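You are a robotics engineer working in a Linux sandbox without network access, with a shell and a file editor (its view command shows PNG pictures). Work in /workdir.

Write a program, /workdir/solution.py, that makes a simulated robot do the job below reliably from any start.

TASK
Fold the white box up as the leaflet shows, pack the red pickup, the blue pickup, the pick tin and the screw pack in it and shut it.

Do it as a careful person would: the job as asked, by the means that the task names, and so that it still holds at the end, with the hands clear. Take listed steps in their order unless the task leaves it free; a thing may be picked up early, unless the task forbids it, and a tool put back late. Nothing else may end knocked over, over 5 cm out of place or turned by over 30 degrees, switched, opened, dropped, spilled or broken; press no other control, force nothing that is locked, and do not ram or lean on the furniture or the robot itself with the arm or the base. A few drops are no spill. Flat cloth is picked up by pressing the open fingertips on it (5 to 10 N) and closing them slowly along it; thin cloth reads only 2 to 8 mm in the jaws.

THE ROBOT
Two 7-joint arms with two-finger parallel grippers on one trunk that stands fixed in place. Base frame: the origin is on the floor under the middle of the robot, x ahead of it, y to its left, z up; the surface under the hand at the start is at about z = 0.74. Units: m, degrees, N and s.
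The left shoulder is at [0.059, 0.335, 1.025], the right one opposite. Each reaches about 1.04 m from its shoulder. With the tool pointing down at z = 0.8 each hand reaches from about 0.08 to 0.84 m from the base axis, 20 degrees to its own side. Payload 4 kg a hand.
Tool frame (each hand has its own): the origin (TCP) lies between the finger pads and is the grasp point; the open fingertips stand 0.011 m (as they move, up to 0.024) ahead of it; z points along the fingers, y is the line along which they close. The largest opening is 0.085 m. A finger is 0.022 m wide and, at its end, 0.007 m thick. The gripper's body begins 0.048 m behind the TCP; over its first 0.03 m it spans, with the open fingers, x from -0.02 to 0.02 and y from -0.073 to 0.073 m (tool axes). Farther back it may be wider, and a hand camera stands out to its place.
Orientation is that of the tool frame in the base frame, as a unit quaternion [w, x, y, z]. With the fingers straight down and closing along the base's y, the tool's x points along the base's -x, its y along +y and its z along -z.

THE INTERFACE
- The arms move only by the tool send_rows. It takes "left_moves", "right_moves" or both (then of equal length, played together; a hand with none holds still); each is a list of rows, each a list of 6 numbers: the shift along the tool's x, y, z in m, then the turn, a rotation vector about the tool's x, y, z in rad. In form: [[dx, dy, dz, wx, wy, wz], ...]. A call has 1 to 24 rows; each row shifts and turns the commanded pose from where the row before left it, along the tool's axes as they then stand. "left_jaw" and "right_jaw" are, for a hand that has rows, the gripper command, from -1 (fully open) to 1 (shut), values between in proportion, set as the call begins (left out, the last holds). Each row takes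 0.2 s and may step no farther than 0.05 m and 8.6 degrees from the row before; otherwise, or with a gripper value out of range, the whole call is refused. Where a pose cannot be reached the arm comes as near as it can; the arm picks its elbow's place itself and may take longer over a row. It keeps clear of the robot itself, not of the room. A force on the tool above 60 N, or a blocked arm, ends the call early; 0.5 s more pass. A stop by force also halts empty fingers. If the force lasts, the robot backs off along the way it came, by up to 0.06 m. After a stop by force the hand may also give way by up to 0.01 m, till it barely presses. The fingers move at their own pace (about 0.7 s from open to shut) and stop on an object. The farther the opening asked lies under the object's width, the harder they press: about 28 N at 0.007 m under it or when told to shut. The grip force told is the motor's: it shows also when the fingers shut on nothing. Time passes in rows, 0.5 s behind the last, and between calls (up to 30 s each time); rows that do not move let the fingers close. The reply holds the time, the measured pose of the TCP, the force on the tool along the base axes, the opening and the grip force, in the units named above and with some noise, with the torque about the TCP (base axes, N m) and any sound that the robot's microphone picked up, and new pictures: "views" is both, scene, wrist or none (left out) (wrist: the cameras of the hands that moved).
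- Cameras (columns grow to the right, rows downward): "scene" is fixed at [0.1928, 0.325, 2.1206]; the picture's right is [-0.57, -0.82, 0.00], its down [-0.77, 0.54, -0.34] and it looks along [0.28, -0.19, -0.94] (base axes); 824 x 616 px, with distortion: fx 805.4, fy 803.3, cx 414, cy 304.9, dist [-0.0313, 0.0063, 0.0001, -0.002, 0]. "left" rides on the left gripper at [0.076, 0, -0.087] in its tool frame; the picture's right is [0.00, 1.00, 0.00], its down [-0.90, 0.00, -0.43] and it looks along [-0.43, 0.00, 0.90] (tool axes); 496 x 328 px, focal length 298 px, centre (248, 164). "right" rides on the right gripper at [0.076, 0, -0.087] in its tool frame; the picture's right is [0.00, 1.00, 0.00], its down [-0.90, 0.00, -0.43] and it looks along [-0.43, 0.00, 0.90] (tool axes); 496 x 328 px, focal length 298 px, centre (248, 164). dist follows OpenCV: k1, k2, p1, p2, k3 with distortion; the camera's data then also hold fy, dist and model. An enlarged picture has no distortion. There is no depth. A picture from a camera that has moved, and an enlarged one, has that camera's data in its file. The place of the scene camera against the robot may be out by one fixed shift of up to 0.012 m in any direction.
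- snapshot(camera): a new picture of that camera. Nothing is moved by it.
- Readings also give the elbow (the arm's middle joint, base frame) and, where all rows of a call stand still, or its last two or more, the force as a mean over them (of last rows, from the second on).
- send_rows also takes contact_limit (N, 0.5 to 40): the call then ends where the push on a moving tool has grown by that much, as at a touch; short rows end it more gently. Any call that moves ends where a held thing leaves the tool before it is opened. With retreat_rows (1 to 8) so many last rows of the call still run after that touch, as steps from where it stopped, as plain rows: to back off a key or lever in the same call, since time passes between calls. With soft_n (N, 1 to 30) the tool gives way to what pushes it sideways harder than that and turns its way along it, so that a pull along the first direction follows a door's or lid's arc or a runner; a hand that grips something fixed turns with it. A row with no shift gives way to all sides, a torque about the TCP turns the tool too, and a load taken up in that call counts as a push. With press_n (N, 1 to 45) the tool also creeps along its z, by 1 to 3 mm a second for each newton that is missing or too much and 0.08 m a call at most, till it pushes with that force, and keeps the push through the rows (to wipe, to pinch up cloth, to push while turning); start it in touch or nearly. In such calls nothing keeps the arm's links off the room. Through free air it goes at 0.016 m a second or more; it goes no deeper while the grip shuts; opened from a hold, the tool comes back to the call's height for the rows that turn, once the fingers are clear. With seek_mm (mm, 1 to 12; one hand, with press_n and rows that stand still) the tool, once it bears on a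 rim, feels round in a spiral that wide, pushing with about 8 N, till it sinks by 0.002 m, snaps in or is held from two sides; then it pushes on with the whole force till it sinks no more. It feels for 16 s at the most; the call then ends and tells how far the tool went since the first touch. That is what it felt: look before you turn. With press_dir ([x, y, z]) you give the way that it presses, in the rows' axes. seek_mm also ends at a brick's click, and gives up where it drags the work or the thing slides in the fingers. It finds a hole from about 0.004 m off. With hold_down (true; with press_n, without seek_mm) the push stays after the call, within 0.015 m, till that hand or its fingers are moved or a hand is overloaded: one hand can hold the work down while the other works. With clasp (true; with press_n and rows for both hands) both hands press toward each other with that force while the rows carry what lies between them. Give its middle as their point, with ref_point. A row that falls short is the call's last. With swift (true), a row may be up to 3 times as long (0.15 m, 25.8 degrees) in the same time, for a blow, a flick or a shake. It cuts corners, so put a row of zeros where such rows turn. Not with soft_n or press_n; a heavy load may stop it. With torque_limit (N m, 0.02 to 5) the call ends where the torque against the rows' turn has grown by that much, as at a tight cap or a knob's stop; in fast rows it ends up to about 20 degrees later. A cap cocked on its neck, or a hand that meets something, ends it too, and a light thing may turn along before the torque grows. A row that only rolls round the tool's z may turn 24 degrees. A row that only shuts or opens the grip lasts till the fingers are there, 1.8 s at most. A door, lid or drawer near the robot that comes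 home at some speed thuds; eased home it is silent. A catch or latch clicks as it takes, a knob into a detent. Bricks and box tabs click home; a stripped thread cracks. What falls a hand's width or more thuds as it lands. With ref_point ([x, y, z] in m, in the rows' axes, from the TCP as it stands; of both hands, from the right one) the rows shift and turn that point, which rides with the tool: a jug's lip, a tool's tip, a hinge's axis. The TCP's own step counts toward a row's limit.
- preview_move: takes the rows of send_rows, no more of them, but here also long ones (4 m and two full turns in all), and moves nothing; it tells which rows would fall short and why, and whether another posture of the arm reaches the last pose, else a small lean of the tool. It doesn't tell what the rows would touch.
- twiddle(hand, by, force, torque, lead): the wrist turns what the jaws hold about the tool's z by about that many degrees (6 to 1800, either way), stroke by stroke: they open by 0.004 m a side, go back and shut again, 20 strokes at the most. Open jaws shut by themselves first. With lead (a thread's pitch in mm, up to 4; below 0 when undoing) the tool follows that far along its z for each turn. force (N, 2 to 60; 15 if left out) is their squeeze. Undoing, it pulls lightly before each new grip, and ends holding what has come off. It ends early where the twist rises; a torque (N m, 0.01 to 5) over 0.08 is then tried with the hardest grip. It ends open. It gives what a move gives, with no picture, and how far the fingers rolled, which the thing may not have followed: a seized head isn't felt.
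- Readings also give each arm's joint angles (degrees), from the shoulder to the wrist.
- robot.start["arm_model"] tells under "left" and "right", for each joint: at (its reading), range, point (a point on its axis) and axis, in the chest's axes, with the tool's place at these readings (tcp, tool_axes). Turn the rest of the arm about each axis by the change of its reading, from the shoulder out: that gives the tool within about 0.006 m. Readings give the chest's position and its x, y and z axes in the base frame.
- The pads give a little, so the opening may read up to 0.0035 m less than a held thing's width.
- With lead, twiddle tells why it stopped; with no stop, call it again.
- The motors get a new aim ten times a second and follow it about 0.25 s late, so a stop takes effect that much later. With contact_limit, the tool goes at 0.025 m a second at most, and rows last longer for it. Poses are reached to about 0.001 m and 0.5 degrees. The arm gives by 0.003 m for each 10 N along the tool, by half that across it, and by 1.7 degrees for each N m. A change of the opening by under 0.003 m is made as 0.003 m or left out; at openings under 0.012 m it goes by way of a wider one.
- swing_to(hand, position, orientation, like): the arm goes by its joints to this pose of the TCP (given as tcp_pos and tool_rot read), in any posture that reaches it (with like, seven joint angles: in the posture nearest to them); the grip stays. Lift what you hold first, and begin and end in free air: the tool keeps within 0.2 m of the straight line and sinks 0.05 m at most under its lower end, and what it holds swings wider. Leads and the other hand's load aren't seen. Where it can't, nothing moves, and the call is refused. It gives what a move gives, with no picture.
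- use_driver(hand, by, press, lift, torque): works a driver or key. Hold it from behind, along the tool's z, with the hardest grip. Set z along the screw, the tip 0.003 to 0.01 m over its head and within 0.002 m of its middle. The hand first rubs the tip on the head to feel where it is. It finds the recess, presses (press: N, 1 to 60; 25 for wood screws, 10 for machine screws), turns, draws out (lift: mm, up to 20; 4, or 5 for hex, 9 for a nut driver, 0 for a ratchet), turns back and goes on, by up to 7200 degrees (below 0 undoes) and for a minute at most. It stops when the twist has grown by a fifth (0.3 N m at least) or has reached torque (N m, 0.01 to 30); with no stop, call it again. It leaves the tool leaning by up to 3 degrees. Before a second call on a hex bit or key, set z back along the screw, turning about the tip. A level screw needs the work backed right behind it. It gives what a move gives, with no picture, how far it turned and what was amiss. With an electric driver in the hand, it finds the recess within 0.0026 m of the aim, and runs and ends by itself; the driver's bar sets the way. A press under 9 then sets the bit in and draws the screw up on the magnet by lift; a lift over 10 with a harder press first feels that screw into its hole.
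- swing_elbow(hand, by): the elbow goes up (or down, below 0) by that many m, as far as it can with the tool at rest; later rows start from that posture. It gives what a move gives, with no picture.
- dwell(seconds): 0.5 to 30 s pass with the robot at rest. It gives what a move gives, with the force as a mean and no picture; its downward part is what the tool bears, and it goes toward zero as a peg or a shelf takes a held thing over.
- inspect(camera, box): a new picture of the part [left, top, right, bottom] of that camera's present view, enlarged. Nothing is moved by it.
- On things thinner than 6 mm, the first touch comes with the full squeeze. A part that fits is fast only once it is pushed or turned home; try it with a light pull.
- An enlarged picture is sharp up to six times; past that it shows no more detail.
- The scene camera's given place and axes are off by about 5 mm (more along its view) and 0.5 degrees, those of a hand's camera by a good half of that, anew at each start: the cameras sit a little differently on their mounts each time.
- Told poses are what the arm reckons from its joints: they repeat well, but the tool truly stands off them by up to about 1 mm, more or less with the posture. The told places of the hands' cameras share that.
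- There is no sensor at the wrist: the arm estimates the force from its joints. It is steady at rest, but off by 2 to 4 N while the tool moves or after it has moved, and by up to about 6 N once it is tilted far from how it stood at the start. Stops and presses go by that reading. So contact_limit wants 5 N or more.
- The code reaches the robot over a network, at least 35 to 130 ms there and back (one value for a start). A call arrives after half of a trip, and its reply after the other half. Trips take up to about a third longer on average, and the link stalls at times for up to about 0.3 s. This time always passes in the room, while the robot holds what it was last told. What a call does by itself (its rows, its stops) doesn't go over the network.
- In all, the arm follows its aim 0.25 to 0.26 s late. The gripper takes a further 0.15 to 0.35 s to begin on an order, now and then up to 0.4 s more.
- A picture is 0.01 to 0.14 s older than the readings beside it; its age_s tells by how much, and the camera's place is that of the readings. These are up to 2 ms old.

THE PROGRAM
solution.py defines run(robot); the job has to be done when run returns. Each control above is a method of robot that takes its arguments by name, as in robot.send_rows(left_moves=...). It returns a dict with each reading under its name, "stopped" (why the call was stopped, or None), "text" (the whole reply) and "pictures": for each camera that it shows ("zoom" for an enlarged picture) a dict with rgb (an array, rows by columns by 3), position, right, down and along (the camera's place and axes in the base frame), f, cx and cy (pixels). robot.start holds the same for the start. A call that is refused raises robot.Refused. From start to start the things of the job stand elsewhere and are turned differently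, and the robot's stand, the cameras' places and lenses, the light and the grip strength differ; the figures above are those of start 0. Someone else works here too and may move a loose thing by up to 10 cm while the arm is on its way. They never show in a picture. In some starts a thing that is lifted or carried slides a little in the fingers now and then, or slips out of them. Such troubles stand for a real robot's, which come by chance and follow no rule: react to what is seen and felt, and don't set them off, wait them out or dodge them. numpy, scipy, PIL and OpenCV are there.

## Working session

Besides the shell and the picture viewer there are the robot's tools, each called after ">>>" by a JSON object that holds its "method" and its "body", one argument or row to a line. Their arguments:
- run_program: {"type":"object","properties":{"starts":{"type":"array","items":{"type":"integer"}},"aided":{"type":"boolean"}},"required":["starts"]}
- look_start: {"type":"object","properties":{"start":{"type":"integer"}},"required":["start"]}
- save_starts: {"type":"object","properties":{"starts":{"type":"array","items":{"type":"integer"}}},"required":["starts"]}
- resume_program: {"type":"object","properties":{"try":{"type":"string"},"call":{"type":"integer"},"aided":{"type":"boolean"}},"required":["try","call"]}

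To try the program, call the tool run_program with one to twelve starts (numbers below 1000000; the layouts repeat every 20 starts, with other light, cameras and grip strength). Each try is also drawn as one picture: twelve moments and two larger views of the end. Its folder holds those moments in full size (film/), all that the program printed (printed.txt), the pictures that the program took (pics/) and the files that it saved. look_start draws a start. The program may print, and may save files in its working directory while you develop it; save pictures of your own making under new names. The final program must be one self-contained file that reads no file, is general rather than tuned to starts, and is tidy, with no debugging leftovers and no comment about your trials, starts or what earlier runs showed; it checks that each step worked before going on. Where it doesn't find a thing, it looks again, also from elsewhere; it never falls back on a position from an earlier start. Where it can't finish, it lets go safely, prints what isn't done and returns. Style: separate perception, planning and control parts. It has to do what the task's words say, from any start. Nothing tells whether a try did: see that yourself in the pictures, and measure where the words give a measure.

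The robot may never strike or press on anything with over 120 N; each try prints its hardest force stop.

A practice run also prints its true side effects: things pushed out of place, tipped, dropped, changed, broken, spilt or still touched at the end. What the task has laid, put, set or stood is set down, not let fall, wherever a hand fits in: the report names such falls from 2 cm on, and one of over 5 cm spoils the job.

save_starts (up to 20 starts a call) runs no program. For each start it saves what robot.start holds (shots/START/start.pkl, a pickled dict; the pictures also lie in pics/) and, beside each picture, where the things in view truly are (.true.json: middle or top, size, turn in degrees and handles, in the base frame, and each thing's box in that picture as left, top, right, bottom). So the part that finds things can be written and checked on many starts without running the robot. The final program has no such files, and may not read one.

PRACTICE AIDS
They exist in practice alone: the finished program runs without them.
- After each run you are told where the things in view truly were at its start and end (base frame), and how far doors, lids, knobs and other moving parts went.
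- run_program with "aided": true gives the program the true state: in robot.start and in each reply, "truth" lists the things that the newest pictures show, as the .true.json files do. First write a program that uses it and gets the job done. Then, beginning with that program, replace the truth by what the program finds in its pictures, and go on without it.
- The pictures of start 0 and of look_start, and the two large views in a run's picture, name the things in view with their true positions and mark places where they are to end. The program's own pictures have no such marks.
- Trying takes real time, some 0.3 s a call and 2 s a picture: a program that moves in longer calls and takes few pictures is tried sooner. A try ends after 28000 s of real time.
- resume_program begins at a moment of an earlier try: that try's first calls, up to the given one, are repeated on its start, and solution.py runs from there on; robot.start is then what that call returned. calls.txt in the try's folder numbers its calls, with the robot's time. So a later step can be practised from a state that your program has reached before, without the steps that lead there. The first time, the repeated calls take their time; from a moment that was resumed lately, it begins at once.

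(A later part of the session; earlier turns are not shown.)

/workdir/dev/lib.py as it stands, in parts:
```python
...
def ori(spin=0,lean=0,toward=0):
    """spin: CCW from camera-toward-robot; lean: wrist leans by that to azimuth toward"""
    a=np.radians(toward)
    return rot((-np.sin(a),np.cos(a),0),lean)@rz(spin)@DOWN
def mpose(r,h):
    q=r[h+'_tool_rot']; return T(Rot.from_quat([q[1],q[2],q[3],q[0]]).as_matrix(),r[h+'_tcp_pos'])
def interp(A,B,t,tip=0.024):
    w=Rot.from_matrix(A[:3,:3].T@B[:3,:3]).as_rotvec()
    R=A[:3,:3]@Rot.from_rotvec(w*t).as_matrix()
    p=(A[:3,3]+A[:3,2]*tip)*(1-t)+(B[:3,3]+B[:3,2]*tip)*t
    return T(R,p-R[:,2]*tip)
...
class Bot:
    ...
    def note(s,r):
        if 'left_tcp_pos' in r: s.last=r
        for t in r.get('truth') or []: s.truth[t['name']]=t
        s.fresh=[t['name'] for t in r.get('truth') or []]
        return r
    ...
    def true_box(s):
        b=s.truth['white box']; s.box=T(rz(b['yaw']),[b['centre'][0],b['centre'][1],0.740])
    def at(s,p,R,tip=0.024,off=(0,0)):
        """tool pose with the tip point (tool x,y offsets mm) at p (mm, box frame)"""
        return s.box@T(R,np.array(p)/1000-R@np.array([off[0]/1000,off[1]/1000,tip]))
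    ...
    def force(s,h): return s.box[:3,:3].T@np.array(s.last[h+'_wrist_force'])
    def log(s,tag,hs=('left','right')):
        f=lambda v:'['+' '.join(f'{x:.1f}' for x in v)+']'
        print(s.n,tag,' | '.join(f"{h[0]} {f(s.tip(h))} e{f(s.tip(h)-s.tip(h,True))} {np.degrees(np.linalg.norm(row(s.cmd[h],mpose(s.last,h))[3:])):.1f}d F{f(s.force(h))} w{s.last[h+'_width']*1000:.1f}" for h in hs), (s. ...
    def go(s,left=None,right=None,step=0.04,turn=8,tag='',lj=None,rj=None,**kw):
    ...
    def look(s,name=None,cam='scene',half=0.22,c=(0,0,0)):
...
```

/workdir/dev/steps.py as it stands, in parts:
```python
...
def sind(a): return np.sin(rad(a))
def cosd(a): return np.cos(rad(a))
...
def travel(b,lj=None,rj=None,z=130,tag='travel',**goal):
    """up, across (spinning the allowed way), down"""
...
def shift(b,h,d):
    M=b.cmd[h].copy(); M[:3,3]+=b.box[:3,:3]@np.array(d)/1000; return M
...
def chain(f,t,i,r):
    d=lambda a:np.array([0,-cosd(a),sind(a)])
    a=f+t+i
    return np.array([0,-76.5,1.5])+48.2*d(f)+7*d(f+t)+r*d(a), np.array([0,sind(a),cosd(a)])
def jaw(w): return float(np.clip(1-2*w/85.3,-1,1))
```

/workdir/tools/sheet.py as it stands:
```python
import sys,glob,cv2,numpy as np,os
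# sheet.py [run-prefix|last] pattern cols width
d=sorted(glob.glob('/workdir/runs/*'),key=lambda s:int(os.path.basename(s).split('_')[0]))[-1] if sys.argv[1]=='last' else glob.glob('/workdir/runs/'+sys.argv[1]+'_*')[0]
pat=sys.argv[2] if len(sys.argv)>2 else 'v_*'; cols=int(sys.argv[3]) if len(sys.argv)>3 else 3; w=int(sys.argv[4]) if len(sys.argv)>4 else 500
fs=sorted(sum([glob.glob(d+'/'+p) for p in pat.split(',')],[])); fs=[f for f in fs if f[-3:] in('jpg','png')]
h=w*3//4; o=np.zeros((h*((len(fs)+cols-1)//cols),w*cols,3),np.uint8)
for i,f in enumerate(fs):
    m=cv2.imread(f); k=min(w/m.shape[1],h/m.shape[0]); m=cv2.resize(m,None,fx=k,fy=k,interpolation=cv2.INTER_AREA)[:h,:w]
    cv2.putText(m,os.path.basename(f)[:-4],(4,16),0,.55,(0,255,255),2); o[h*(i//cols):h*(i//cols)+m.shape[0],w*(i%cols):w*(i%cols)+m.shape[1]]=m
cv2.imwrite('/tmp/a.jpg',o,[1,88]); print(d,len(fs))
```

```bash
cd /workdir; cat > dev/e2.py <<'E'
def run(robot):
    b=Bot(robot); b.watch=['front wall','wall top','inner wall','left side','left front ear','right front ear']
    b.look(); b.true_box()
    R=ori(-90); w='right'
    travel(b,z=60,right=b.at((0,-193,8),R))
    z=0.5
    arc=lambda a,pre:b.at((0,-76.5-11-(100-pre)*cosd(a),z+(100-pre)*sind(a)),R)
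    b.go(right=[b.at((0,-193,z),R),arc(0,8)],step=0.003,tag='load')
    b.go(right=[arc(a,9) for a in(5,10,15,20)]+[arc(25,12),arc(30,16),arc(35,20)]+[arc(35,20)]*8,step=0.004,tag='lift')
    K=lambda y,z,l:b.at((0,y,z),ori(-90,l,-90),off=(11,0))
    b.go(right=[arc(35,-10),K(-195,40,20),K(-190,15,35)],step=0.01,tag='rel')
    pol=lambda a,r,l:K(-76.5-r*cosd(a),1.5+r*sind(a),l)
    b.go(right=[K(-165,15,35),pol(15,85,35),pol(25,80,35)],step=0.005,tag='scoop')
    for a,r in((35,70),(42,60),(50,50),(60,40),(75,38),(90,38),(97,38)):
        b.go(right=pol(a,r,35),step=0.005,tag=f'{a},{r}')
    b.note(robot.dwell(seconds=4)); b.n+=1
    b.look('a',c=(0,-60,30),half=0.16)
    def Q(f,t,i,r=38,l=0):
        p,m=chain(f,t,i,r); p=p-m*1.5
        return K(p[1],p[2],l)
    b.go(right=[K(-78,55,35),Q(90,30,3,l=30)],step=0.005,tag='up')
    for s in ((92,45,6,38,25),(92,60,10,38,20),(92,75,12,38,15),(92,85,14,38,10),(92,90,25,38,0),(92,90,35,38,0)):
        b.go(right=Q(*s),step=0.005,tag=str(s))
    b.look('b',c=(0,-60,30),half=0.16)
E
./mk dev/steps.py dev/e2.py
```

```text
(no output)
```

>>> {"method": "resume_program", "body": {
  "try": "016_start2",
  "call": 40,
  "aided": true
}}

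```text
start 2: the program ran to its end; ended at 159 s after 25 calls; force stops 0; side effects: order box is still touched; picture: runs/021_start2/film.png
truly, at the start (base frame, m): white box middle [0.504, 0.146, 0.741], turned -2.0 degrees; red pickup middle [0.416, -0.113, 0.75], turned 70.0 degrees; white box inside top [0.504, 0.147, 0.743], turned -2.0 degrees; blue pickup middle [0.518, -0.115, 0.75], turned 83.0 degrees; pick tin middle [0.604, -0.086, 0.749], turned -160.0 degrees; screw pack middle [0.676, -0.196, 0.749], turned 71.0 degrees; cream dome knob middle [0.51, -0.275, 0.749], turned 90.0 degrees; white box back wall middle [0.508, 0.246, 0.741], turned to -0.0 degrees (shut 90.0, open 0.0); control pot middle [0.489, -0.341, 0.756], turned -82.0 degrees; cream dome knob middle [0.58, -0.275, 0.749], turned 90.0 degrees; white box left back ear middle [0.397, 0.25, 0.741], turned to 0.0 degrees (shut 90.0, open 0.0); control pot middle [0.559, -0.338, 0.756], turned -102.0 degrees; white box lid middle [0.512, 0.342, 0.741], turned to 0.0 degrees (shut 90.0, open 0.0); white box left lid wing middle [0.412, 0.349, 0.741], turned to 0.0 degrees (shut 90.0, open 0.0); white box left side middle [0.393, 0.15, 0.741], turned to 0.0 degrees (shut 90.0, open 0.0); white box right back ear middle [0.618, 0.241, 0.741], turned to 0.0 degrees (shut 90.0, open 0.0)
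truly, at the end (base frame, m): white box middle [0.508, 0.146, 0.741], turned -3.0 degrees; red pickup middle [0.416, -0.113, 0.75], turned 70.0 degrees; white box inside top [0.508, 0.147, 0.743], turned -3.0 degrees; pick tin middle [0.604, -0.086, 0.749], turned -160.0 degrees; screw pack middle [0.676, -0.196, 0.749], turned 71.0 degrees; white box back wall middle [0.513, 0.246, 0.741], turned to 0.0 degrees (shut 90.0, open 0.0); white box front wall middle [0.502, 0.045, 0.742], turned to 1.0 degrees (shut 90.0, open 0.0); white box left front ear middle [0.438, 0.071, 0.772], turned to 79.1 degrees (shut 90.0, open 0.0); white box right front ear middle [0.568, 0.063, 0.772], turned to 78.8 degrees (shut 90.0, open 0.0); white box inner wall middle [0.5, 0.017, 0.773], turned to 4.6 degrees (shut 90.0, open 0.0); white box wall top middle [0.501, 0.021, 0.746], turned to 78.0 degrees (shut 90.0, open 0.0); white box right back ear middle [0.606, 0.241, 0.764], turned to -1.1 degrees (shut 90.0, open 0.0); white box left back ear middle [0.42, 0.251, 0.765], turned to -0.7 degrees (shut 90.0, open 0.0); white box left side middle [0.415, 0.151, 0.765], turned to 74.7 degrees (shut 90.0, open 0.0); white box right side middle [0.6, 0.141, 0.765], turned to 74.7 degrees (shut 90.0, open 0.0); white box lid middle [0.518, 0.342, 0.741], turned to -0.0 degrees (shut 90.0, open 0.0)
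truly, parts that move: white box back wall turns from 90 (shut) to 0 (open) degrees: -0 at the start, -0 to -0 on the way, 0 at the end; white box left back ear turns from 90 (shut) to 0 (open) degrees: 0 at the start, -0.7 to 0 on the way, -0.7 at the end; white box lid turns from 90 (shut) to 0 (open) degrees: 0 at the start, 0 to 0 on the way, -0 at the end; white box left lid wing turns from 90 (shut) to 0 (open) degrees: 0 at the start, 0 to 0 on the way, 0 at the end; white box left side turns from 90 (shut) to 0 (open) degrees: 0 at the start, 0 to 74.7 on the way, 74.7 at the end; white box right back ear turns from 90 (shut) to 0 (open) degrees: 0 at the start, -1.1 to 0 on the way, -1.1 at the end; white box inner wall turns from 90 (shut) to 0 (open) degrees: -0 at the start, -0 to 16.5 on the way, 4.6 at the end; white box wall top turns from 90 (shut) to 0 (open) degrees: -0 at the start, -0 to 134.9 on the way, 78 at the end
```

```bash
cd /workdir; ./pr '^[0-9]' 230
```

```text
3 travel r [-0.5 -193.0 8.5] e[-0.5 0.0 0.5] 0.2d F[0.6 -2.0 0.3]  front wall=0 wall top=-0 inner wall=-0 l.side=75 l.front ear=79 r.front ear=79
4 load r [-0.2 -188.1 0.7] e[-0.2 -8.6 0.2] 1.0d F[-1.8 -11.2 2.8]  front wall=-0 wall top=-0 inner wall=-0 l.side=75 l.front ear=79 r.front ear=79
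6 lift r [0.6 -156.9 49.0] e[0.6 -3.9 2.6] 0.4d F[-1.1 -7.4 3.5]  front wall=-0 wall top=52 inner wall=16 l.side=75 l.front ear=79 r.front ear=79
7 rel r [-0.6 -199.4 8.7] e[-0.6 -0.3 0.0] 0.1d F[0.5 -0.3 1.0]  front wall=-0 wall top=24 inner wall=3 l.side=75 l.front ear=79 r.front ear=79
8 scoop r [-0.2 -157.9 28.9] e[-0.2 0.1 -0.1] 0.3d F[-1.1 -1.3 -0.8]  front wall=8 wall top=36 inner wall=8 l.side=75 l.front ear=79 r.front ear=79
9 35,70 r [1.0 -144.8 35.9] e[1.0 -1.9 0.5] 0.3d F[-0.3 -5.7 -0.9]  front wall=11 wall top=49 inner wall=12 l.side=75 l.front ear=79 r.front ear=79
10 42,60 r [0.7 -131.7 36.2] e[0.7 -1.6 0.8] 0.2d F[-0.4 -4.4 1.4]  front wall=10 wall top=72 inner wall=14 l.side=75 l.front ear=79 r.front ear=79
11 50,50 r [0.8 -119.3 33.7] e[0.8 -1.7 0.2] 0.2d F[0.5 -2.8 -0.1]  front wall=10 wall top=95 inner wall=14 l.side=75 l.front ear=79 r.front ear=79
12 60,40 r [1.0 -107.0 30.9] e[1.0 -1.5 1.1] 0.2d F[-0.3 -3.1 1.1]  front wall=10 wall top=114 inner wall=13 l.side=75 l.front ear=82 r.front ear=82
13 75,38 r [-0.0 -95.5 32.4] e[-0.0 -0.2 0.5] 0.2d F[-0.8 -2.6 0.7]  front wall=7 wall top=124 inner wall=12 l.side=75 l.front ear=85 r.front ear=85
14 90,38 r [0.5 -86.9 33.4] e[0.5 -1.3 0.2] 0.2d F[-0.2 -2.3 1.2]  front wall=5 wall top=130 inner wall=11 l.side=75 l.front ear=87 r.front ear=87
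15 97,38 r [0.5 -81.7 33.4] e[0.5 -0.8 0.5] 0.1d F[-0.3 -2.5 2.1]  front wall=4 wall top=135 inner wall=11 l.side=75 l.front ear=89 r.front ear=89
18 up r [-0.1 -62.7 83.1] e[-0.1 0.4 0.1] 0.3d F[-0.2 -0.6 -0.7]  front wall=1 wall top=78 inner wall=5 l.side=75 l.front ear=79 r.front ear=79
19 (92, 45, 6, 38, 25) r [0.1 -50.4 73.6] e[0.1 -0.2 -0.2] 0.4d F[-1.4 -0.9 1.1]  front wall=1 wall top=78 inner wall=5 l.side=75 l.front ear=79 r.front ear=79
20 (92, 60, 10, 38, 20) r [0.8 -43.4 62.5] e[0.8 -0.1 0.1] 0.2d F[0.2 -0.4 -0.4]  front wall=1 wall top=78 inner wall=5 l.side=75 l.front ear=79 r.front ear=79
21 (92, 75, 12, 38, 15) r [-0.6 -40.6 51.1] e[-0.6 0.0 0.6] 0.1d F[0.6 0.8 -0.3]  front wall=1 wall top=78 inner wall=5 l.side=75 l.front ear=79 r.front ear=79
22 (92, 85, 14, 38, 10) r [-0.0 -40.9 42.8] e[-0.0 0.1 0.4] 0.1d F[-0.4 -0.8 -0.3]  front wall=1 wall top=78 inner wall=5 l.side=75 l.front ear=79 r.front ear=79
23 (92, 90, 25, 38, 0) r [-0.8 -43.7 33.7] e[-0.8 0.6 0.2] 0.2d F[1.1 0.4 -1.0]  front wall=1 wall top=78 inner wall=5 l.side=75 l.front ear=79 r.front ear=79
24 (92, 90, 35, 38, 0) r [-0.1 -48.0 27.4] e[-0.1 -0.5 -0.4] 0.2d F[0.2 -1.2 -0.5]  front wall=1 wall top=78 inner wall=5 l.side=75 l.front ear=79 r.front ear=79
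```

```bash
cd /workdir
cat > dev/e2.py <<'E'
def run(robot):
    b=Bot(robot); b.watch=['front wall','wall top','inner wall','left side','left front ear','right front ear']
    b.true_box()
    K=lambda y,z,l:b.at((0,y,z),ori(-90,l,-90),off=(11,0))
    pol=lambda a,r,l:K(-76.5-r*cosd(a),1.5+r*sind(a),l)
    b.go(right=[pol(9,95,35),pol(9,83,35)],step=0.005,tag='scoop')
    for a in (20,35,50,65,80,90,100,107):
        l=np.interp(a,[20,100],[35,20])
        b.go(right=[pol(a-5,83,l),pol(a,83,l)],step=0.006,tag=f'{a}')
    b.note(robot.dwell(seconds=4)); b.n+=1
    b.look('a',c=(0,-60,30),half=0.16)
    def Q(f,t,i,r=31,l=0):
        p,m=chain(f,t,i,r); p=p-m*1.5
        return K(p[1],p[2],l)
    for s in ((92,45,6,31,20),(92,60,10,31,20),(92,75,12,31,20),(92,85,14,31,20),(92,90,25,31,20),(92,90,35,31,20),(92,90,45,31,20)):
        b.go(right=Q(*s),step=0.005,tag=str(s))
    b.look('b',c=(0,-60,30),half=0.16)
E
./mk dev/steps.py dev/e2.py; grep -n . runs/021_start2/calls.txt | sed -n 40,50p
```

```text
40:40 118.3 s inspect
41:41 118.3 s snapshot
42:42 118.4 s inspect
43:43 122.0 s send_rows
44:44 124.2 s send_rows
45:45 129.5 s send_rows
46:46 130.5 s send_rows
47:47 133.6 s send_rows
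48:48 136.5 s send_rows
49:49 137.9 s send_rows
50:50 139.0 s send_rows
```

>>> {"method": "resume_program", "body": {
  "try": "021_start2",
  "call": 47,
  "aided": true
}}

```text
start 2: the program ran to its end; ended at 159 s after 20 calls; force stops 1, the hardest at 68 N; side effects: order box is still touched; order box inner is still touched; picture: runs/022_start2/film.png
truly, at the start (base frame, m): white box middle [0.504, 0.146, 0.741], turned -2.0 degrees; red pickup middle [0.416, -0.113, 0.75], turned 70.0 degrees; white box inside top [0.504, 0.147, 0.743], turned -2.0 degrees; blue pickup middle [0.518, -0.115, 0.75], turned 83.0 degrees; pick tin middle [0.604, -0.086, 0.749], turned -160.0 degrees; screw pack middle [0.676, -0.196, 0.749], turned 71.0 degrees; cream dome knob middle [0.51, -0.275, 0.749], turned 90.0 degrees; white box back wall middle [0.508, 0.246, 0.741], turned to -0.0 degrees (shut 90.0, open 0.0); control pot middle [0.489, -0.341, 0.756], turned -82.0 degrees; cream dome knob middle [0.58, -0.275, 0.749], turned 90.0 degrees; white box left back ear middle [0.397, 0.25, 0.741], turned to 0.0 degrees (shut 90.0, open 0.0); control pot middle [0.559, -0.338, 0.756], turned -102.0 degrees; white box lid middle [0.512, 0.342, 0.741], turned to 0.0 degrees (shut 90.0, open 0.0); white box left lid wing middle [0.412, 0.349, 0.741], turned to 0.0 degrees (shut 90.0, open 0.0); white box left side middle [0.393, 0.15, 0.741], turned to 0.0 degrees (shut 90.0, open 0.0); white box right back ear middle [0.618, 0.241, 0.741], turned to 0.0 degrees (shut 90.0, open 0.0)
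truly, at the end (base frame, m): white box middle [0.508, 0.146, 0.741], turned -3.0 degrees; red pickup middle [0.416, -0.113, 0.75], turned 70.0 degrees; white box inside top [0.508, 0.148, 0.743], turned -3.0 degrees; blue pickup middle [0.519, -0.118, 0.75], turned 83.0 degrees; pick tin middle [0.604, -0.086, 0.749], turned -160.0 degrees; white box inner wall middle [0.505, 0.1, 0.788], turned to 11.1 degrees (shut 90.0, open 0.0); white box wall top middle [0.504, 0.073, 0.79], turned to 83.0 degrees (shut 90.0, open 0.0); white box back wall middle [0.513, 0.246, 0.741], turned to 0.0 degrees (shut 90.0, open 0.0); white box front wall middle [0.504, 0.07, 0.766], turned to 90.8 degrees (shut 90.0, open 0.0); white box left front ear middle [0.446, 0.078, 0.766], turned to 95.1 degrees (shut 90.0, open 0.0); white box right back ear middle [0.601, 0.241, 0.765], turned to -1.1 degrees (shut 90.0, open 0.0); white box left back ear middle [0.426, 0.251, 0.765], turned to -0.7 degrees (shut 90.0, open 0.0); white box right side middle [0.595, 0.141, 0.766], turned to 89.0 degrees (shut 90.0, open 0.0); white box left side middle [0.421, 0.151, 0.766], turned to 88.6 degrees (shut 90.0, open 0.0); white box lid middle [0.518, 0.342, 0.741], turned to -0.0 degrees (shut 90.0, open 0.0); white box right lid wing middle [0.619, 0.339, 0.742], turned to 0.0 degrees (shut 90.0, open 0.0)
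truly, parts that move: white box back wall turns from 90 (shut) to 0 (open) degrees: -0 at the start, -0 to -0 on the way, 0 at the end; white box left back ear turns from 90 (shut) to 0 (open) degrees: 0 at the start, -0.7 to 0 on the way, -0.7 at the end; white box lid turns from 90 (shut) to 0 (open) degrees: 0 at the start, 0 to 0 on the way, -0 at the end; white box left lid wing turns from 90 (shut) to 0 (open) degrees: 0 at the start, 0 to 0 on the way, 0 at the end; white box left side turns from 90 (shut) to 0 (open) degrees: 0 at the start, 0 to 88.6 on the way, 88.6 at the end; white box right back ear turns from 90 (shut) to 0 (open) degrees: 0 at the start, -1.1 to 0 on the way, -1.1 at the end; white box inner wall turns from 90 (shut) to 0 (open) degrees: -0 at the start, -0 to 16.5 on the way, 11.1 at the end; white box wall top turns from 90 (shut) to 0 (open) degrees: -0 at the start, -0 to 83 on the way, 83 at the end
```

```bash
cd /workdir; ./pr '^[0-9]' 230
```

```text
1 scoop r [0.2 -167.4 8.3] e[0.2 0.1 0.1] 0.2d F[-1.5 -2.6 0.6]  front wall=2 wall top=27 inner wall=5 l.side=75 l.front ear=79 r.front ear=79
2 20 r [0.2 -163.3 23.1] e[0.2 0.2 -0.5] 0.2d F[0.7 -1.3 -1.2]  front wall=7 wall top=32 inner wall=6 l.side=75 l.front ear=79 r.front ear=79
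3 35 r [-0.3 -153.5 42.9] e[-0.3 0.3 -0.3] 0.4d F[-0.1 -2.4 -2.0]  front wall=15 wall top=39 inner wall=9 l.side=75 l.front ear=79 r.front ear=79
4 50 r [0.7 -139.5 59.5] e[0.7 -0.1 -0.2] 0.1d F[1.3 -1.2 -1.0]  front wall=28 wall top=42 inner wall=10 l.side=75 l.front ear=79 r.front ear=79
5 65 r [-0.3 -121.5 71.8] e[-0.3 -0.0 0.0] 0.0d F[-0.3 -2.6 -0.9]  front wall=42 wall top=43 inner wall=10 l.side=75 l.front ear=79 r.front ear=79
6 80 r [0.3 -100.4 79.1] e[0.3 0.6 0.3] 0.4d F[-1.4 -3.2 0.2]  front wall=56 wall top=44 inner wall=11 l.side=75 l.front ear=79 r.front ear=79
7 90 r [0.4 -86.6 80.7] e[0.4 0.1 0.3] 0.2d F[1.0 -3.7 0.9]  front wall=66 wall top=44 inner wall=11 l.side=75 l.front ear=82 r.front ear=82
8 100 r [0.3 -71.9 79.8] e[0.3 0.6 0.3] 0.1d F[0.4 -2.9 0.7]  front wall=76 wall top=44 inner wall=11 l.side=75 l.front ear=85 r.front ear=85
9 107 r [0.2 -62.4 77.2] e[0.2 0.2 0.0] 0.1d F[0.1 -1.8 1.3]  front wall=83 wall top=44 inner wall=11 l.side=75 l.front ear=91 r.front ear=91
13 (92, 45, 6, 31, 20) r [0.5 -55.0 72.9] e[0.5 1.2 2.3] 0.2d F[-1.6 -2.0 4.8]  front wall=87 wall top=46 inner wall=12 l.side=75 l.front ear=98 r.front ear=98
14 (92, 60, 10, 31, 20) r [0.6 -47.6 63.9] e[0.6 2.4 3.7] 0.5d F[0.4 0.2 5.3]  front wall=91 wall top=53 inner wall=16 l.side=78 l.front ear=105 r.front ear=106
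15 (92, 75, 12, 31, 20) r [0.6 -44.2 60.8] e[0.6 3.2 11.3] 0.6d F[-1.8 -1.3 15.5]  front wall=93 wall top=58 inner wall=15 l.side=81 l.front ear=111 r.front ear=111
16 (92, 85, 14, 31, 20) r [0.6 -43.9 59.4] e[0.6 3.5 17.6] 0.7d F[-4.8 -3.7 24.8]  front wall=93 wall top=63 inner wall=15 l.side=82 l.front ear=112 r.front ear=112
17 (92, 90, 25, 31, 20) r [0.5 -44.0 58.1] e[0.5 5.8 25.1] 1.1d F[-7.2 -4.3 35.9]  front wall=93 wall top=66 inner wall=16 l.side=83 l.front ear=113 r.front ear=113
18 (92, 90, 35, 31, 20) r [0.6 -44.1 57.5] e[0.6 8.4 29.3] 1.4d F[-8.1 -3.4 41.2]  front wall=92 wall top=69 inner wall=16 l.side=84 l.front ear=113 r.front ear=114
19 (92, 90, 45, 31, 20) r [1.0 -43.9 54.5] e[1.0 -7.5 6.5] 1.2d F[-0.8 -3.2 4.6] stopped in row 1 (r.hand): the force on the tool passed its limit  front wall=91 wall top=83 inner wall=11 l.side=89 l.front ear=95 ri
```

```bash
cd /workdir
cat > dev/e2.py <<'E'
def run(robot):
    b=Bot(robot); b.watch=['front wall','wall top','inner wall','left side','left front ear','right front ear']
    b.look(); b.true_box()
    L=lambda y,z:b.at((0,y,z),ori(90,60,90),tip=0.011,off=(-11,0))
    b.go(left=shift(b,'left',(0,0,40)),step=0.01,tag='up'); b.cmd['left']=mpose(b.last,'left')
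    b.go(left=[L(-20,30),L(-50,12),L(-60,8)],lj=-1,step=0.02,tag='in')
    f0=b.force('left')[2]
    b.go(left=L(-60,-5),contact_limit=6,step=0.002,tag='touch')
    b.go(left=shift(b,'left',(0,0,-8)),step=0.003,tag='press')
    f=b.force('left')[2]-f0
    b.go(left=shift(b,'left',(0,0,-np.clip(8*(28/max(f,8)-1),-4,20))),step=0.003,tag='press')
    R=ori(-90); w='right'
    travel(b,z=60,right=b.at((0,-193,8),R))
    z=0.5
    arc=lambda a,pre:b.at((0,-76.5-11-(100-pre)*cosd(a),z+(100-pre)*sind(a)),R)
    b.go(right=[b.at((0,-193,z),R),arc(0,8)],step=0.003,tag='load')
    b.go(right=[arc(a,9) for a in(5,10,15,20)]+[arc(25,12),arc(30,16),arc(35,20)]+[arc(35,20)]*8,step=0.004,tag='lift')
    K=lambda y,z,l:b.at((0,y,z),ori(-90,l,-90),off=(11,0))
    b.go(right=[arc(35,-10),K(-195,40,20),K(-190,15,35)],step=0.01,tag='rel')
    pol=lambda a,r,l:K(-76.5-r*cosd(a),1.5+r*sind(a),l)
    b.go(right=[pol(9,95,35),pol(9,83,35)]+[pol(a,83,35) for a in range(15,81,5)],step=0.008,tag='scoop')
    for a in (90,100,107):
        b.go(right=[pol(a-5,83,35),pol(a,83,35)],step=0.006,tag=f'{a}')
    b.look('a',c=(0,-60,30),half=0.16)
    def Q(f,t,i,r=33,l=35):
        p,m=chain(f,t,i,r); p=p-m*1.5
        return K(p[1],p[2],l)
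    for s in ((90,45,10),(90,55,12),(90,65,13),(90,72,14),(90,80,14)):
        b.go(right=Q(*s),step=0.004,tag=str(s))
    b.log('both')
    b.look('b',c=(0,-60,30),half=0.16)
E
./mk dev/steps.py dev/e2.py
```

```text
(no output)
```

>>> {"method": "resume_program", "body": {
  "try": "016_start2",
  "call": 40,
  "aided": true
}}

```text
start 2: the program ran to its end; ended at 155 s after 23 calls; force stops 0; side effects: order box is still touched; order box inner is still touched; order box right front ear is still touched; order box left front ear is still touched; picture: runs/023_start2/film.png
truly, at the start (base frame, m): white box middle [0.504, 0.146, 0.741], turned -2.0 degrees; red pickup middle [0.416, -0.113, 0.75], turned 70.0 degrees; white box inside top [0.504, 0.147, 0.743], turned -2.0 degrees; blue pickup middle [0.518, -0.115, 0.75], turned 83.0 degrees; pick tin middle [0.604, -0.086, 0.749], turned -160.0 degrees; screw pack middle [0.676, -0.196, 0.749], turned 71.0 degrees; cream dome knob middle [0.51, -0.275, 0.749], turned 90.0 degrees; white box back wall middle [0.508, 0.246, 0.741], turned to -0.0 degrees (shut 90.0, open 0.0); control pot middle [0.489, -0.341, 0.756], turned -82.0 degrees; cream dome knob middle [0.58, -0.275, 0.749], turned 90.0 degrees; white box left back ear middle [0.397, 0.25, 0.741], turned to 0.0 degrees (shut 90.0, open 0.0); control pot middle [0.559, -0.338, 0.756], turned -102.0 degrees; white box lid middle [0.512, 0.342, 0.741], turned to 0.0 degrees (shut 90.0, open 0.0); white box left lid wing middle [0.412, 0.349, 0.741], turned to 0.0 degrees (shut 90.0, open 0.0); white box left side middle [0.393, 0.15, 0.741], turned to 0.0 degrees (shut 90.0, open 0.0); white box right back ear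 middle [0.618, 0.241, 0.741], turned to 0.0 degrees (shut 90.0, open 0.0)
truly, at the end (base frame, m): white box middle [0.507, 0.146, 0.741], turned -3.0 degrees; red pickup middle [0.416, -0.113, 0.75], turned 70.0 degrees; white box inside top [0.507, 0.147, 0.743], turned -3.0 degrees; blue pickup middle [0.519, -0.118, 0.75], turned 83.0 degrees; white box front wall middle [0.502, 0.067, 0.766], turned to 85.3 degrees (shut 90.0, open 0.0); white box inner wall middle [0.504, 0.091, 0.799], turned to 65.2 degrees (shut 90.0, open 0.0); white box wall top middle [0.502, 0.066, 0.793], turned to 21.0 degrees (shut 90.0, open 0.0); white box right front ear middle [0.566, 0.071, 0.772], turned to 92.8 degrees (shut 90.0, open 0.0); white box left front ear middle [0.439, 0.077, 0.772], turned to 92.0 degrees (shut 90.0, open 0.0); white box right side middle [0.599, 0.141, 0.765], turned to 76.7 degrees (shut 90.0, open 0.0); white box left side middle [0.415, 0.151, 0.765], turned to 76.9 degrees (shut 90.0, open 0.0); white box back wall middle [0.512, 0.246, 0.741], turned to 0.0 degrees (shut 90.0, open 0.0); white box right back ear middle [0.605, 0.241, 0.765], turned to -1.1 degrees (shut 90.0, open 0.0); white box left back ear middle [0.42, 0.251, 0.765], turned to -0.7 degrees (shut 90.0, open 0.0); white box lid middle [0.518, 0.342, 0.741], turned to -0.0 degrees (shut 90.0, open 0.0); white box right lid wing middle [0.618, 0.339, 0.742], turned to 0.0 degrees (shut 90.0, open 0.0)
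truly, parts that move: white box back wall turns from 90 (shut) to 0 (open) degrees: -0 at the start, -0 to -0 on the way, 0 at the end; white box left back ear turns from 90 (shut) to 0 (open) degrees: 0 at the start, -0.7 to 0 on the way, -0.7 at the end; white box lid turns from 90 (shut) to 0 (open) degrees: 0 at the start, 0 to 0 on the way, -0 at the end; white box left lid wing turns from 90 (shut) to 0 (open) degrees: 0 at the start, 0 to 0 on the way, 0 at the end; white box left side turns from 90 (shut) to 0 (open) degrees: 0 at the start, 0 to 76.9 on the way, 76.9 at the end; white box right back ear turns from 90 (shut) to 0 (open) degrees: 0 at the start, -1.1 to 0 on the way, -1.1 at the end; white box inner wall turns from 90 (shut) to 0 (open) degrees: -0 at the start, -0 to 65.2 on the way, 65.2 at the end; white box wall top turns from 90 (shut) to 0 (open) degrees: -0 at the start, -0 to 52.1 on the way, 21 at the end
```

```bash
cd /workdir; ./pr '^[0-9]' 250;  python3 tools/sheet.py last 'v_*' 2 600
```

```text
3 up l [-1.8 52.2 33.8] e[-2.5 0.0 -15.5] 0.7d F[-1.2 -0.8 1.2]  front wall=0 wall top=-0 inner wall=-0 l.side=75 l.front ear=79 r.front ear=79
4 in l [-0.4 -76.7 10.8] e[-0.4 0.1 -0.2] 0.1d F[0.0 -0.8 0.6] w85.2  front wall=0 wall top=-0 inner wall=-0 l.side=75 l.front ear=79 r.front ear=79
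5 touch l [0.6 -76.5 5.9] e[0.6 0.2 0.0] 0.0d F[1.0 -1.1 4.2] w85.2 STOP5 front wall=0 wall top=-0 inner wall=-0 l.side=75 l.front ear=79 r.front ear=79
6 press l [0.6 -76.6 5.5] e[0.6 0.1 7.6] 0.4d F[-1.1 1.8 19.1] w85.6  front wall=0 wall top=-0 inner wall=-0 l.side=75 l.front ear=79 r.front ear=79
7 press l [0.4 -76.9 5.6] e[0.4 -0.2 11.8] 0.5d F[-2.0 3.1 25.3] w85.6  front wall=0 wall top=-0 inner wall=-0 l.side=75 l.front ear=79 r.front ear=79
8 travel r [0.1 -192.6 8.5] e[0.1 0.4 0.5] 0.1d F[-1.6 -0.1 -1.9]  front wall=0 wall top=-0 inner wall=-0 l.side=75 l.front ear=79 r.front ear=79
9 load r [0.3 -188.1 1.0] e[0.3 -8.6 0.5] 1.2d F[-2.4 -12.9 2.7]  front wall=0 wall top=-0 inner wall=-0 l.side=75 l.front ear=79 r.front ear=79
11 lift r [0.6 -155.9 49.6] e[0.6 -2.9 3.2] 0.4d F[-2.2 -6.9 7.1]  front wall=-0 wall top=52 inner wall=18 l.side=75 l.front ear=79 r.front ear=79
12 rel r [-0.3 -198.4 8.9] e[-0.3 0.6 0.2] 0.2d F[-1.5 0.2 0.8]  front wall=0 wall top=24 inner wall=4 l.side=75 l.front ear=79 r.front ear=79
13 scoop r [0.5 -100.3 77.3] e[0.5 -0.4 0.3] 0.2d F[-0.6 -3.8 1.8]  front wall=54 wall top=45 inner wall=12 l.side=75 l.front ear=79 r.front ear=79
14 90 r [0.3 -85.7 79.1] e[0.3 -0.1 0.9] 0.1d F[-1.2 -3.8 -0.7]  front wall=64 wall top=44 inner wall=12 l.side=75 l.front ear=81 r.front ear=81
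15 100 r [0.5 -71.6 78.1] e[0.5 -0.5 1.1] 0.2d F[-1.9 -1.8 -1.4]  front wall=74 wall top=44 inner wall=12 l.side=75 l.front ear=84 r.front ear=84
16 107 r [0.4 -61.2 75.5] e[0.4 0.1 0.9] 0.2d F[-0.6 -0.3 1.0]  front wall=81 wall top=44 inner wall=12 l.side=75 l.front ear=88 r.front ear=89
18 (90, 45, 10) r [0.5 -56.2 71.6] e[0.5 -1.9 3.1] 0.2d F[-0.7 -3.2 5.5]  front wall=83 wall top=44 inner wall=18 l.side=75 l.front ear=92 r.front ear=92
19 (90, 55, 12) r [0.5 -55.2 70.4] e[0.5 -5.2 8.7] 0.4d F[-4.7 -11.8 16.9]  front wall=83 wall top=44 inner wall=21 l.side=75 l.front ear=92 r.front ear=92
20 (90, 65, 13) r [0.5 -54.2 68.3] e[0.5 -7.0 13.7] 0.5d F[-7.5 -16.8 25.6]  front wall=84 wall top=31 inner wall=44 l.side=76 l.front ear=92 r.front ear=92
21 (90, 72, 14) r [0.5 -53.2 66.9] e[0.5 -7.2 17.5] 0.3d F[-8.5 -19.2 31.6]  front wall=85 wall top=25 inner wall=56 l.side=76 l.front ear=92 r.front ear=93
22 (90, 80, 14) r [0.7 -52.5 65.5] e[0.7 -6.9 21.7] 0.5d F[-9.7 -21.2 38.7]  front wall=85 wall top=21 inner wall=65 l.side=77 l.front ear=92 r.front ear=93
22 both l [0.7 -76.8 5.7] e[0.7 -0.1 11.9] 1.0d F[-1.1 3.3 23.7] w85.6 | r [0.7 -52.5 65.5] e[0.7 -6.9 21.7] 0.5d F[-9.7 -21.2 38.7]  front wall=85 wall top=21 inner wall=65 l.side=77 l.front ear=92 r.front ear=93
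/workdir/runs/023_start2 2
```

View /tmp/a.jpg

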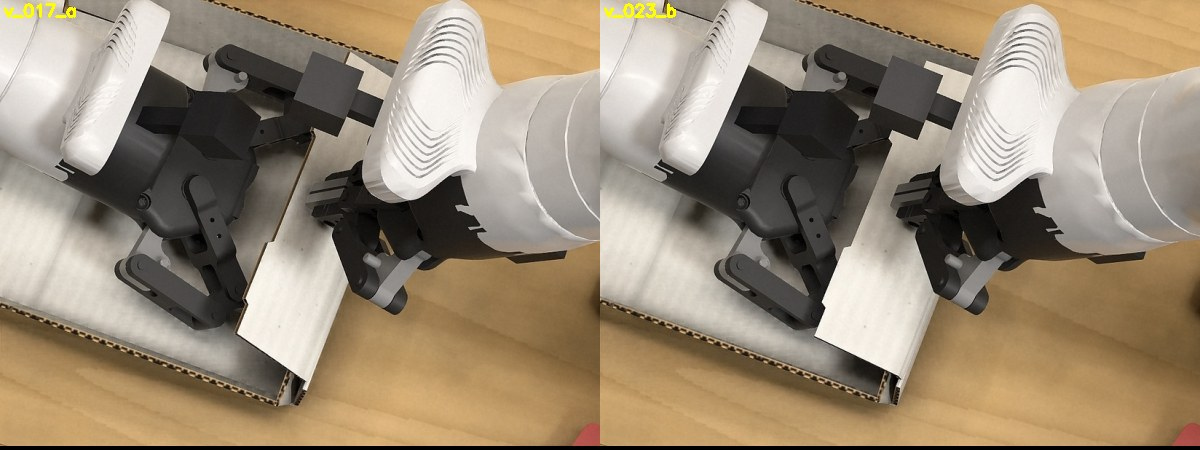

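```bash
cd /workdir
cat >> dev/steps.py <<'E'
def tiplen(w): return (24-(56.8-np.sqrt(57**2-(w/2-5)**2))*0.94)/1000
E
cat > dev/e2.py <<'E'
def run(robot):
    b=Bot(robot); b.watch=['front wall','wall top','inner wall','left side','left front ear','right front ear']
    b.true_box()
    K=lambda y,z,l:b.at((0,y,z),ori(-90,l,-90),off=(11,0))
    pol=lambda a,r,l:K(-76.5-r*cosd(a),1.5+r*sind(a),l)
    b.go(right=[pol(a,83,25) for a in range(100,49,-10)]+[K(-150,90,25)],step=0.02,tag='rel')
    def F(y,z,w,l): return b.at((0,y,z),ori(0,l,-90),tip=tiplen(w)-0.0035,off=(0,w/2+3.5))
    def Q(f,t,i,r,w,l):
        p,m=chain(f,t,i,r); p=p-m*5
        return F(p[1],p[2],w,l)
    W=46
    b.go(right=[F(-125,90,W,25),F(-115,80,W,25)],rj=jaw(W),tag='pre')
    b.go(right=[Q(48,24,3,39,W,25),Q(60,30,5,39,W,25),Q(72,34,6,39,W,20)],step=0.006,tag='raise')
    for s in ((80,38,8,39,W,15),(88,40,8,39,W,10),(88,55,12,39,W,5),(88,70,14,38,W,0),(88,80,14,37,W,0),(88,85,22,36,W,0),(88,85,34,36,W,0),(88,85,46,35,W,0)):
        b.go(right=Q(*s),step=0.004,tag=str(s))
    b.look('a',c=(0,-60,30),half=0.16)
    for w,z in((36,26),(28,22),(20,20),(14,18)):
        b.go(right=[F(-80+w+3.5,z,w,0)]*3,rj=jaw(w),step=0.004,tag=f'w{w}')
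    b.go(right=[F(-78+10+3.5,18,10,0)]*5,rj=1,step=0.004,tag='shut')
    b.look('b',c=(0,-60,30),half=0.16)
    b.go(right=[b.cmd['right']]*5,rj=jaw(40),tag='open')
    b.look('c',c=(0,-60,30),half=0.16)
E
./mk dev/steps.py dev/e2.py; sed -n 54,60p runs/022_start2/calls.txt
```

```text
54 145.4 s send_rows
55 146.7 s send_rows
56 147.9 s send_rows
57 152.4 s dwell
58 152.5 s snapshot
59 152.5 s inspect
60 153.5 s send_rows
```

>>> {"method": "resume_program", "body": {
  "try": "022_start2",
  "call": 59,
  "aided": true
}}

```text
start 2: the program ran to its end; ended at 181 s after 21 calls; force stops 0; side effects: order box is still touched; order box inner is still touched; picture: runs/024_start2/film.png
truly, at the start (base frame, m): white box middle [0.504, 0.146, 0.741], turned -2.0 degrees; red pickup middle [0.416, -0.113, 0.75], turned 70.0 degrees; white box inside top [0.504, 0.147, 0.743], turned -2.0 degrees; blue pickup middle [0.518, -0.115, 0.75], turned 83.0 degrees; pick tin middle [0.604, -0.086, 0.749], turned -160.0 degrees; screw pack middle [0.676, -0.196, 0.749], turned 71.0 degrees; cream dome knob middle [0.51, -0.275, 0.749], turned 90.0 degrees; white box back wall middle [0.508, 0.246, 0.741], turned to -0.0 degrees (shut 90.0, open 0.0); control pot middle [0.489, -0.341, 0.756], turned -82.0 degrees; cream dome knob middle [0.58, -0.275, 0.749], turned 90.0 degrees; white box left back ear middle [0.397, 0.25, 0.741], turned to 0.0 degrees (shut 90.0, open 0.0); control pot middle [0.559, -0.338, 0.756], turned -102.0 degrees; white box lid middle [0.512, 0.342, 0.741], turned to 0.0 degrees (shut 90.0, open 0.0); white box left lid wing middle [0.412, 0.349, 0.741], turned to 0.0 degrees (shut 90.0, open 0.0); white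 box left side middle [0.393, 0.15, 0.741], turned to 0.0 degrees (shut 90.0, open 0.0); white box right back ear middle [0.618, 0.241, 0.741], turned to 0.0 degrees (shut 90.0, open 0.0)
truly, at the end (base frame, m): white box middle [0.508, 0.146, 0.741], turned -3.0 degrees; red pickup middle [0.416, -0.113, 0.75], turned 70.0 degrees; white box inside top [0.508, 0.147, 0.743], turned -3.0 degrees; blue pickup middle [0.519, -0.118, 0.75], turned 83.0 degrees; pick tin middle [0.604, -0.086, 0.749], turned -160.0 degrees; screw pack middle [0.676, -0.196, 0.749], turned 71.0 degrees; white box wall top middle [0.503, 0.057, 0.792], turned to 11.0 degrees (shut 90.0, open 0.0); white box inner wall middle [0.503, 0.057, 0.819], turned to 4.2 degrees (shut 90.0, open 0.0); white box front wall middle [0.503, 0.063, 0.765], turned to 75.7 degrees (shut 90.0, open 0.0); white box back wall middle [0.513, 0.246, 0.741], turned to 0.0 degrees (shut 90.0, open 0.0); white box right front ear middle [0.569, 0.066, 0.773], turned to 84.7 degrees (shut 90.0, open 0.0); white box left front ear middle [0.439, 0.074, 0.773], turned to 84.8 degrees (shut 90.0, open 0.0); white box right back ear middle [0.607, 0.241, 0.764], turned to -1.1 degrees (shut 90.0, open 0.0); white box left back ear middle [0.42, 0.251, 0.764], turned to -0.7 degrees (shut 90.0, open 0.0); white box right side middle [0.601, 0.141, 0.765], turned to 73.5 degrees (shut 90.0, open 0.0); white box left side middle [0.415, 0.151, 0.765], turned to 74.0 degrees (shut 90.0, open 0.0)
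truly, parts that move: white box back wall turns from 90 (shut) to 0 (open) degrees: -0 at the start, -0 to -0 on the way, 0 at the end; white box left back ear turns from 90 (shut) to 0 (open) degrees: 0 at the start, -0.7 to 0 on the way, -0.7 at the end; white box lid turns from 90 (shut) to 0 (open) degrees: 0 at the start, 0 to 0 on the way, -0 at the end; white box left lid wing turns from 90 (shut) to 0 (open) degrees: 0 at the start, 0 to 0 on the way, 0 at the end; white box left side turns from 90 (shut) to 0 (open) degrees: 0 at the start, 0 to 74.7 on the way, 74 at the end; white box right back ear turns from 90 (shut) to 0 (open) degrees: 0 at the start, -1.1 to 0 on the way, -1.1 at the end; white box inner wall turns from 90 (shut) to 0 (open) degrees: 3 at the start, -2.6 to 13.8 on the way, 4.2 at the end; white box wall top turns from 90 (shut) to 0 (open) degrees: 24.4 at the start, -7.2 to 50.9 on the way, 11 at the end
```

```bash
cd /workdir; ./pr '^[0-9]' 250;  python3 tools/sheet.py last 'v_*' 3 520
```

```text
1 rel r [-0.3 -159.4 85.0] e[-0.3 0.6 -0.3] 0.0d F[-0.3 -0.3 -1.0]  front wall=45 wall top=26 inner wall=5 l.side=75 r.front ear=79
2 pre r [1.5 -135.8 65.5] e[1.5 0.7 2.2] 0.6d F[1.7 -2.1 4.5] w46.4  front wall=31 wall top=51 inner wall=14 l.side=75 l.front ear=79 r.front ear=79
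3 raise r [-1.0 -101.2 77.2] e[-1.0 1.1 -0.1] 0.4d F[0.2 -2.3 -0.1] w46.0  front wall=45 wall top=25 inner wall=4 l.side=75 l.front ear=79 r.front ear=79
4 (80, 38, 8, 39, 46, 15) r [-0.5 -85.6 77.0] e[-0.5 1.2 0.1] 0.3d F[0.1 -0.1 -0.1] w46.0  front wall=55 wall top=26 inner wall=4 l.side=75 l.front ear=79 r.front ear=79
5 (88, 40, 8, 39, 46, 10) r [-0.5 -73.2 75.5] e[-0.5 1.2 0.2] 0.3d F[-0.6 -2.1 0.6] w46.4  front wall=63 wall top=30 inner wall=5 l.side=75 l.front ear=80 r.front ear=80
6 (88, 55, 12, 39, 46, 5) r [-0.6 -64.4 67.3] e[-0.6 0.9 0.7] 0.4d F[0.5 -2.4 1.9] w46.4  front wall=70 wall top=33 inner wall=6 l.side=75 l.front ear=83 r.front ear=83
7 (88, 70, 14, 38, 46, 0) r [0.0 -61.1 57.6] e[0.0 0.1 1.1] 0.2d F[-0.0 -3.5 3.1] w46.8  front wall=76 wall top=35 inner wall=6 l.side=75 l.front ear=85 r.front ear=85
8 (88, 80, 14, 37, 46, 0) r [0.3 -60.2 50.0] e[0.3 0.5 1.2] 0.4d F[0.9 -2.8 3.4] w46.8  front wall=82 wall top=30 inner wall=5 l.side=75 l.front ear=87 r.front ear=87
9 (88, 85, 22, 36, 46, 0) r [-0.6 -60.9 40.2] e[-0.6 0.8 0.2] 0.4d F[-1.3 -3.1 1.2] w46.4  front wall=83 wall top=26 inner wall=5 l.side=75 l.front ear=88 r.front ear=87
10 (88, 85, 34, 36, 46, 0) r [-0.1 -63.3 33.0] e[-0.1 0.1 0.4] 0.5d F[-1.4 -3.6 1.1] w46.8  front wall=81 wall top=26 inner wall=5 l.side=75 l.front ear=87 r.front ear=86
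11 (88, 85, 46, 35, 46, 0) r [-0.6 -65.8 27.1] e[-0.6 1.6 0.8] 0.3d F[-1.0 -2.9 2.7] w46.4  front wall=77 wall top=26 inner wall=5 l.side=75 l.front ear=85 r.front ear=85
14 w36 r [-0.2 -60.9 28.7] e[-0.2 1.1 7.4] 0.5d F[-2.6 -5.7 12.9] w37.9  front wall=88 wall top=15 inner wall=1 l.side=75 l.front ear=89 r.front ear=89
15 w28 r [-0.0 -64.4 29.1] e[-0.0 1.6 11.1] 0.5d F[-1.7 -4.4 17.1] w29.5  front wall=89 wall top=10 inner wall=-1 l.side=75 l.front ear=90 r.front ear=90
16 w20 r [0.0 -68.4 29.7] e[0.0 1.6 13.2] 0.3d F[-2.4 -3.9 21.0] w20.8  front wall=89 wall top=6 inner wall=-2 l.side=75 l.front ear=90 r.front ear=90
17 w14 r [0.1 -70.9 29.8] e[0.1 2.1 15.1] 0.3d F[-4.5 -4.3 24.1] w15.6  front wall=90 wall top=3 inner wall=-3 l.side=75 l.front ear=90 r.front ear=90
18 shut r [-0.4 -74.3 29.1] e[-0.4 -1.3 14.4] 0.5d F[-6.4 -10.2 24.8] w4.0  front wall=94 wall top=-7 inner wall=-2 l.side=74 l.front ear=107 r.front ear=106
20 open r [0.4 -76.1 29.6] e[0.4 -3.1 14.9] 0.8d F[0.5 1.0 -1.2] w40.0  front wall=76 wall top=11 inner wall=4 l.side=74 l.front ear=85 r.front ear=85
/workdir/runs/024_start2 3
```

View /tmp/a.jpg

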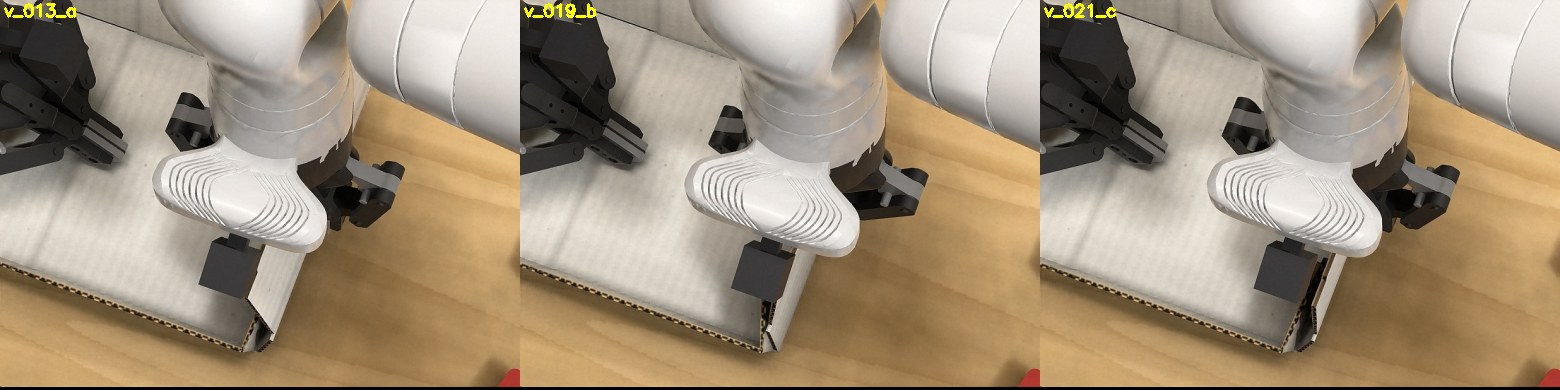

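```bash
cd /workdir; sed -i 's/\[K(-150,90,25)\]/[K(-175,80,25)]/; s/F(-125,90,W,25),F(-115,80,W,25)/F(-150,80,W,25),F(-140,76,W,25)/' dev/e2.py; ./mk dev/steps.py dev/e2.py
```

```text
(no output)
```

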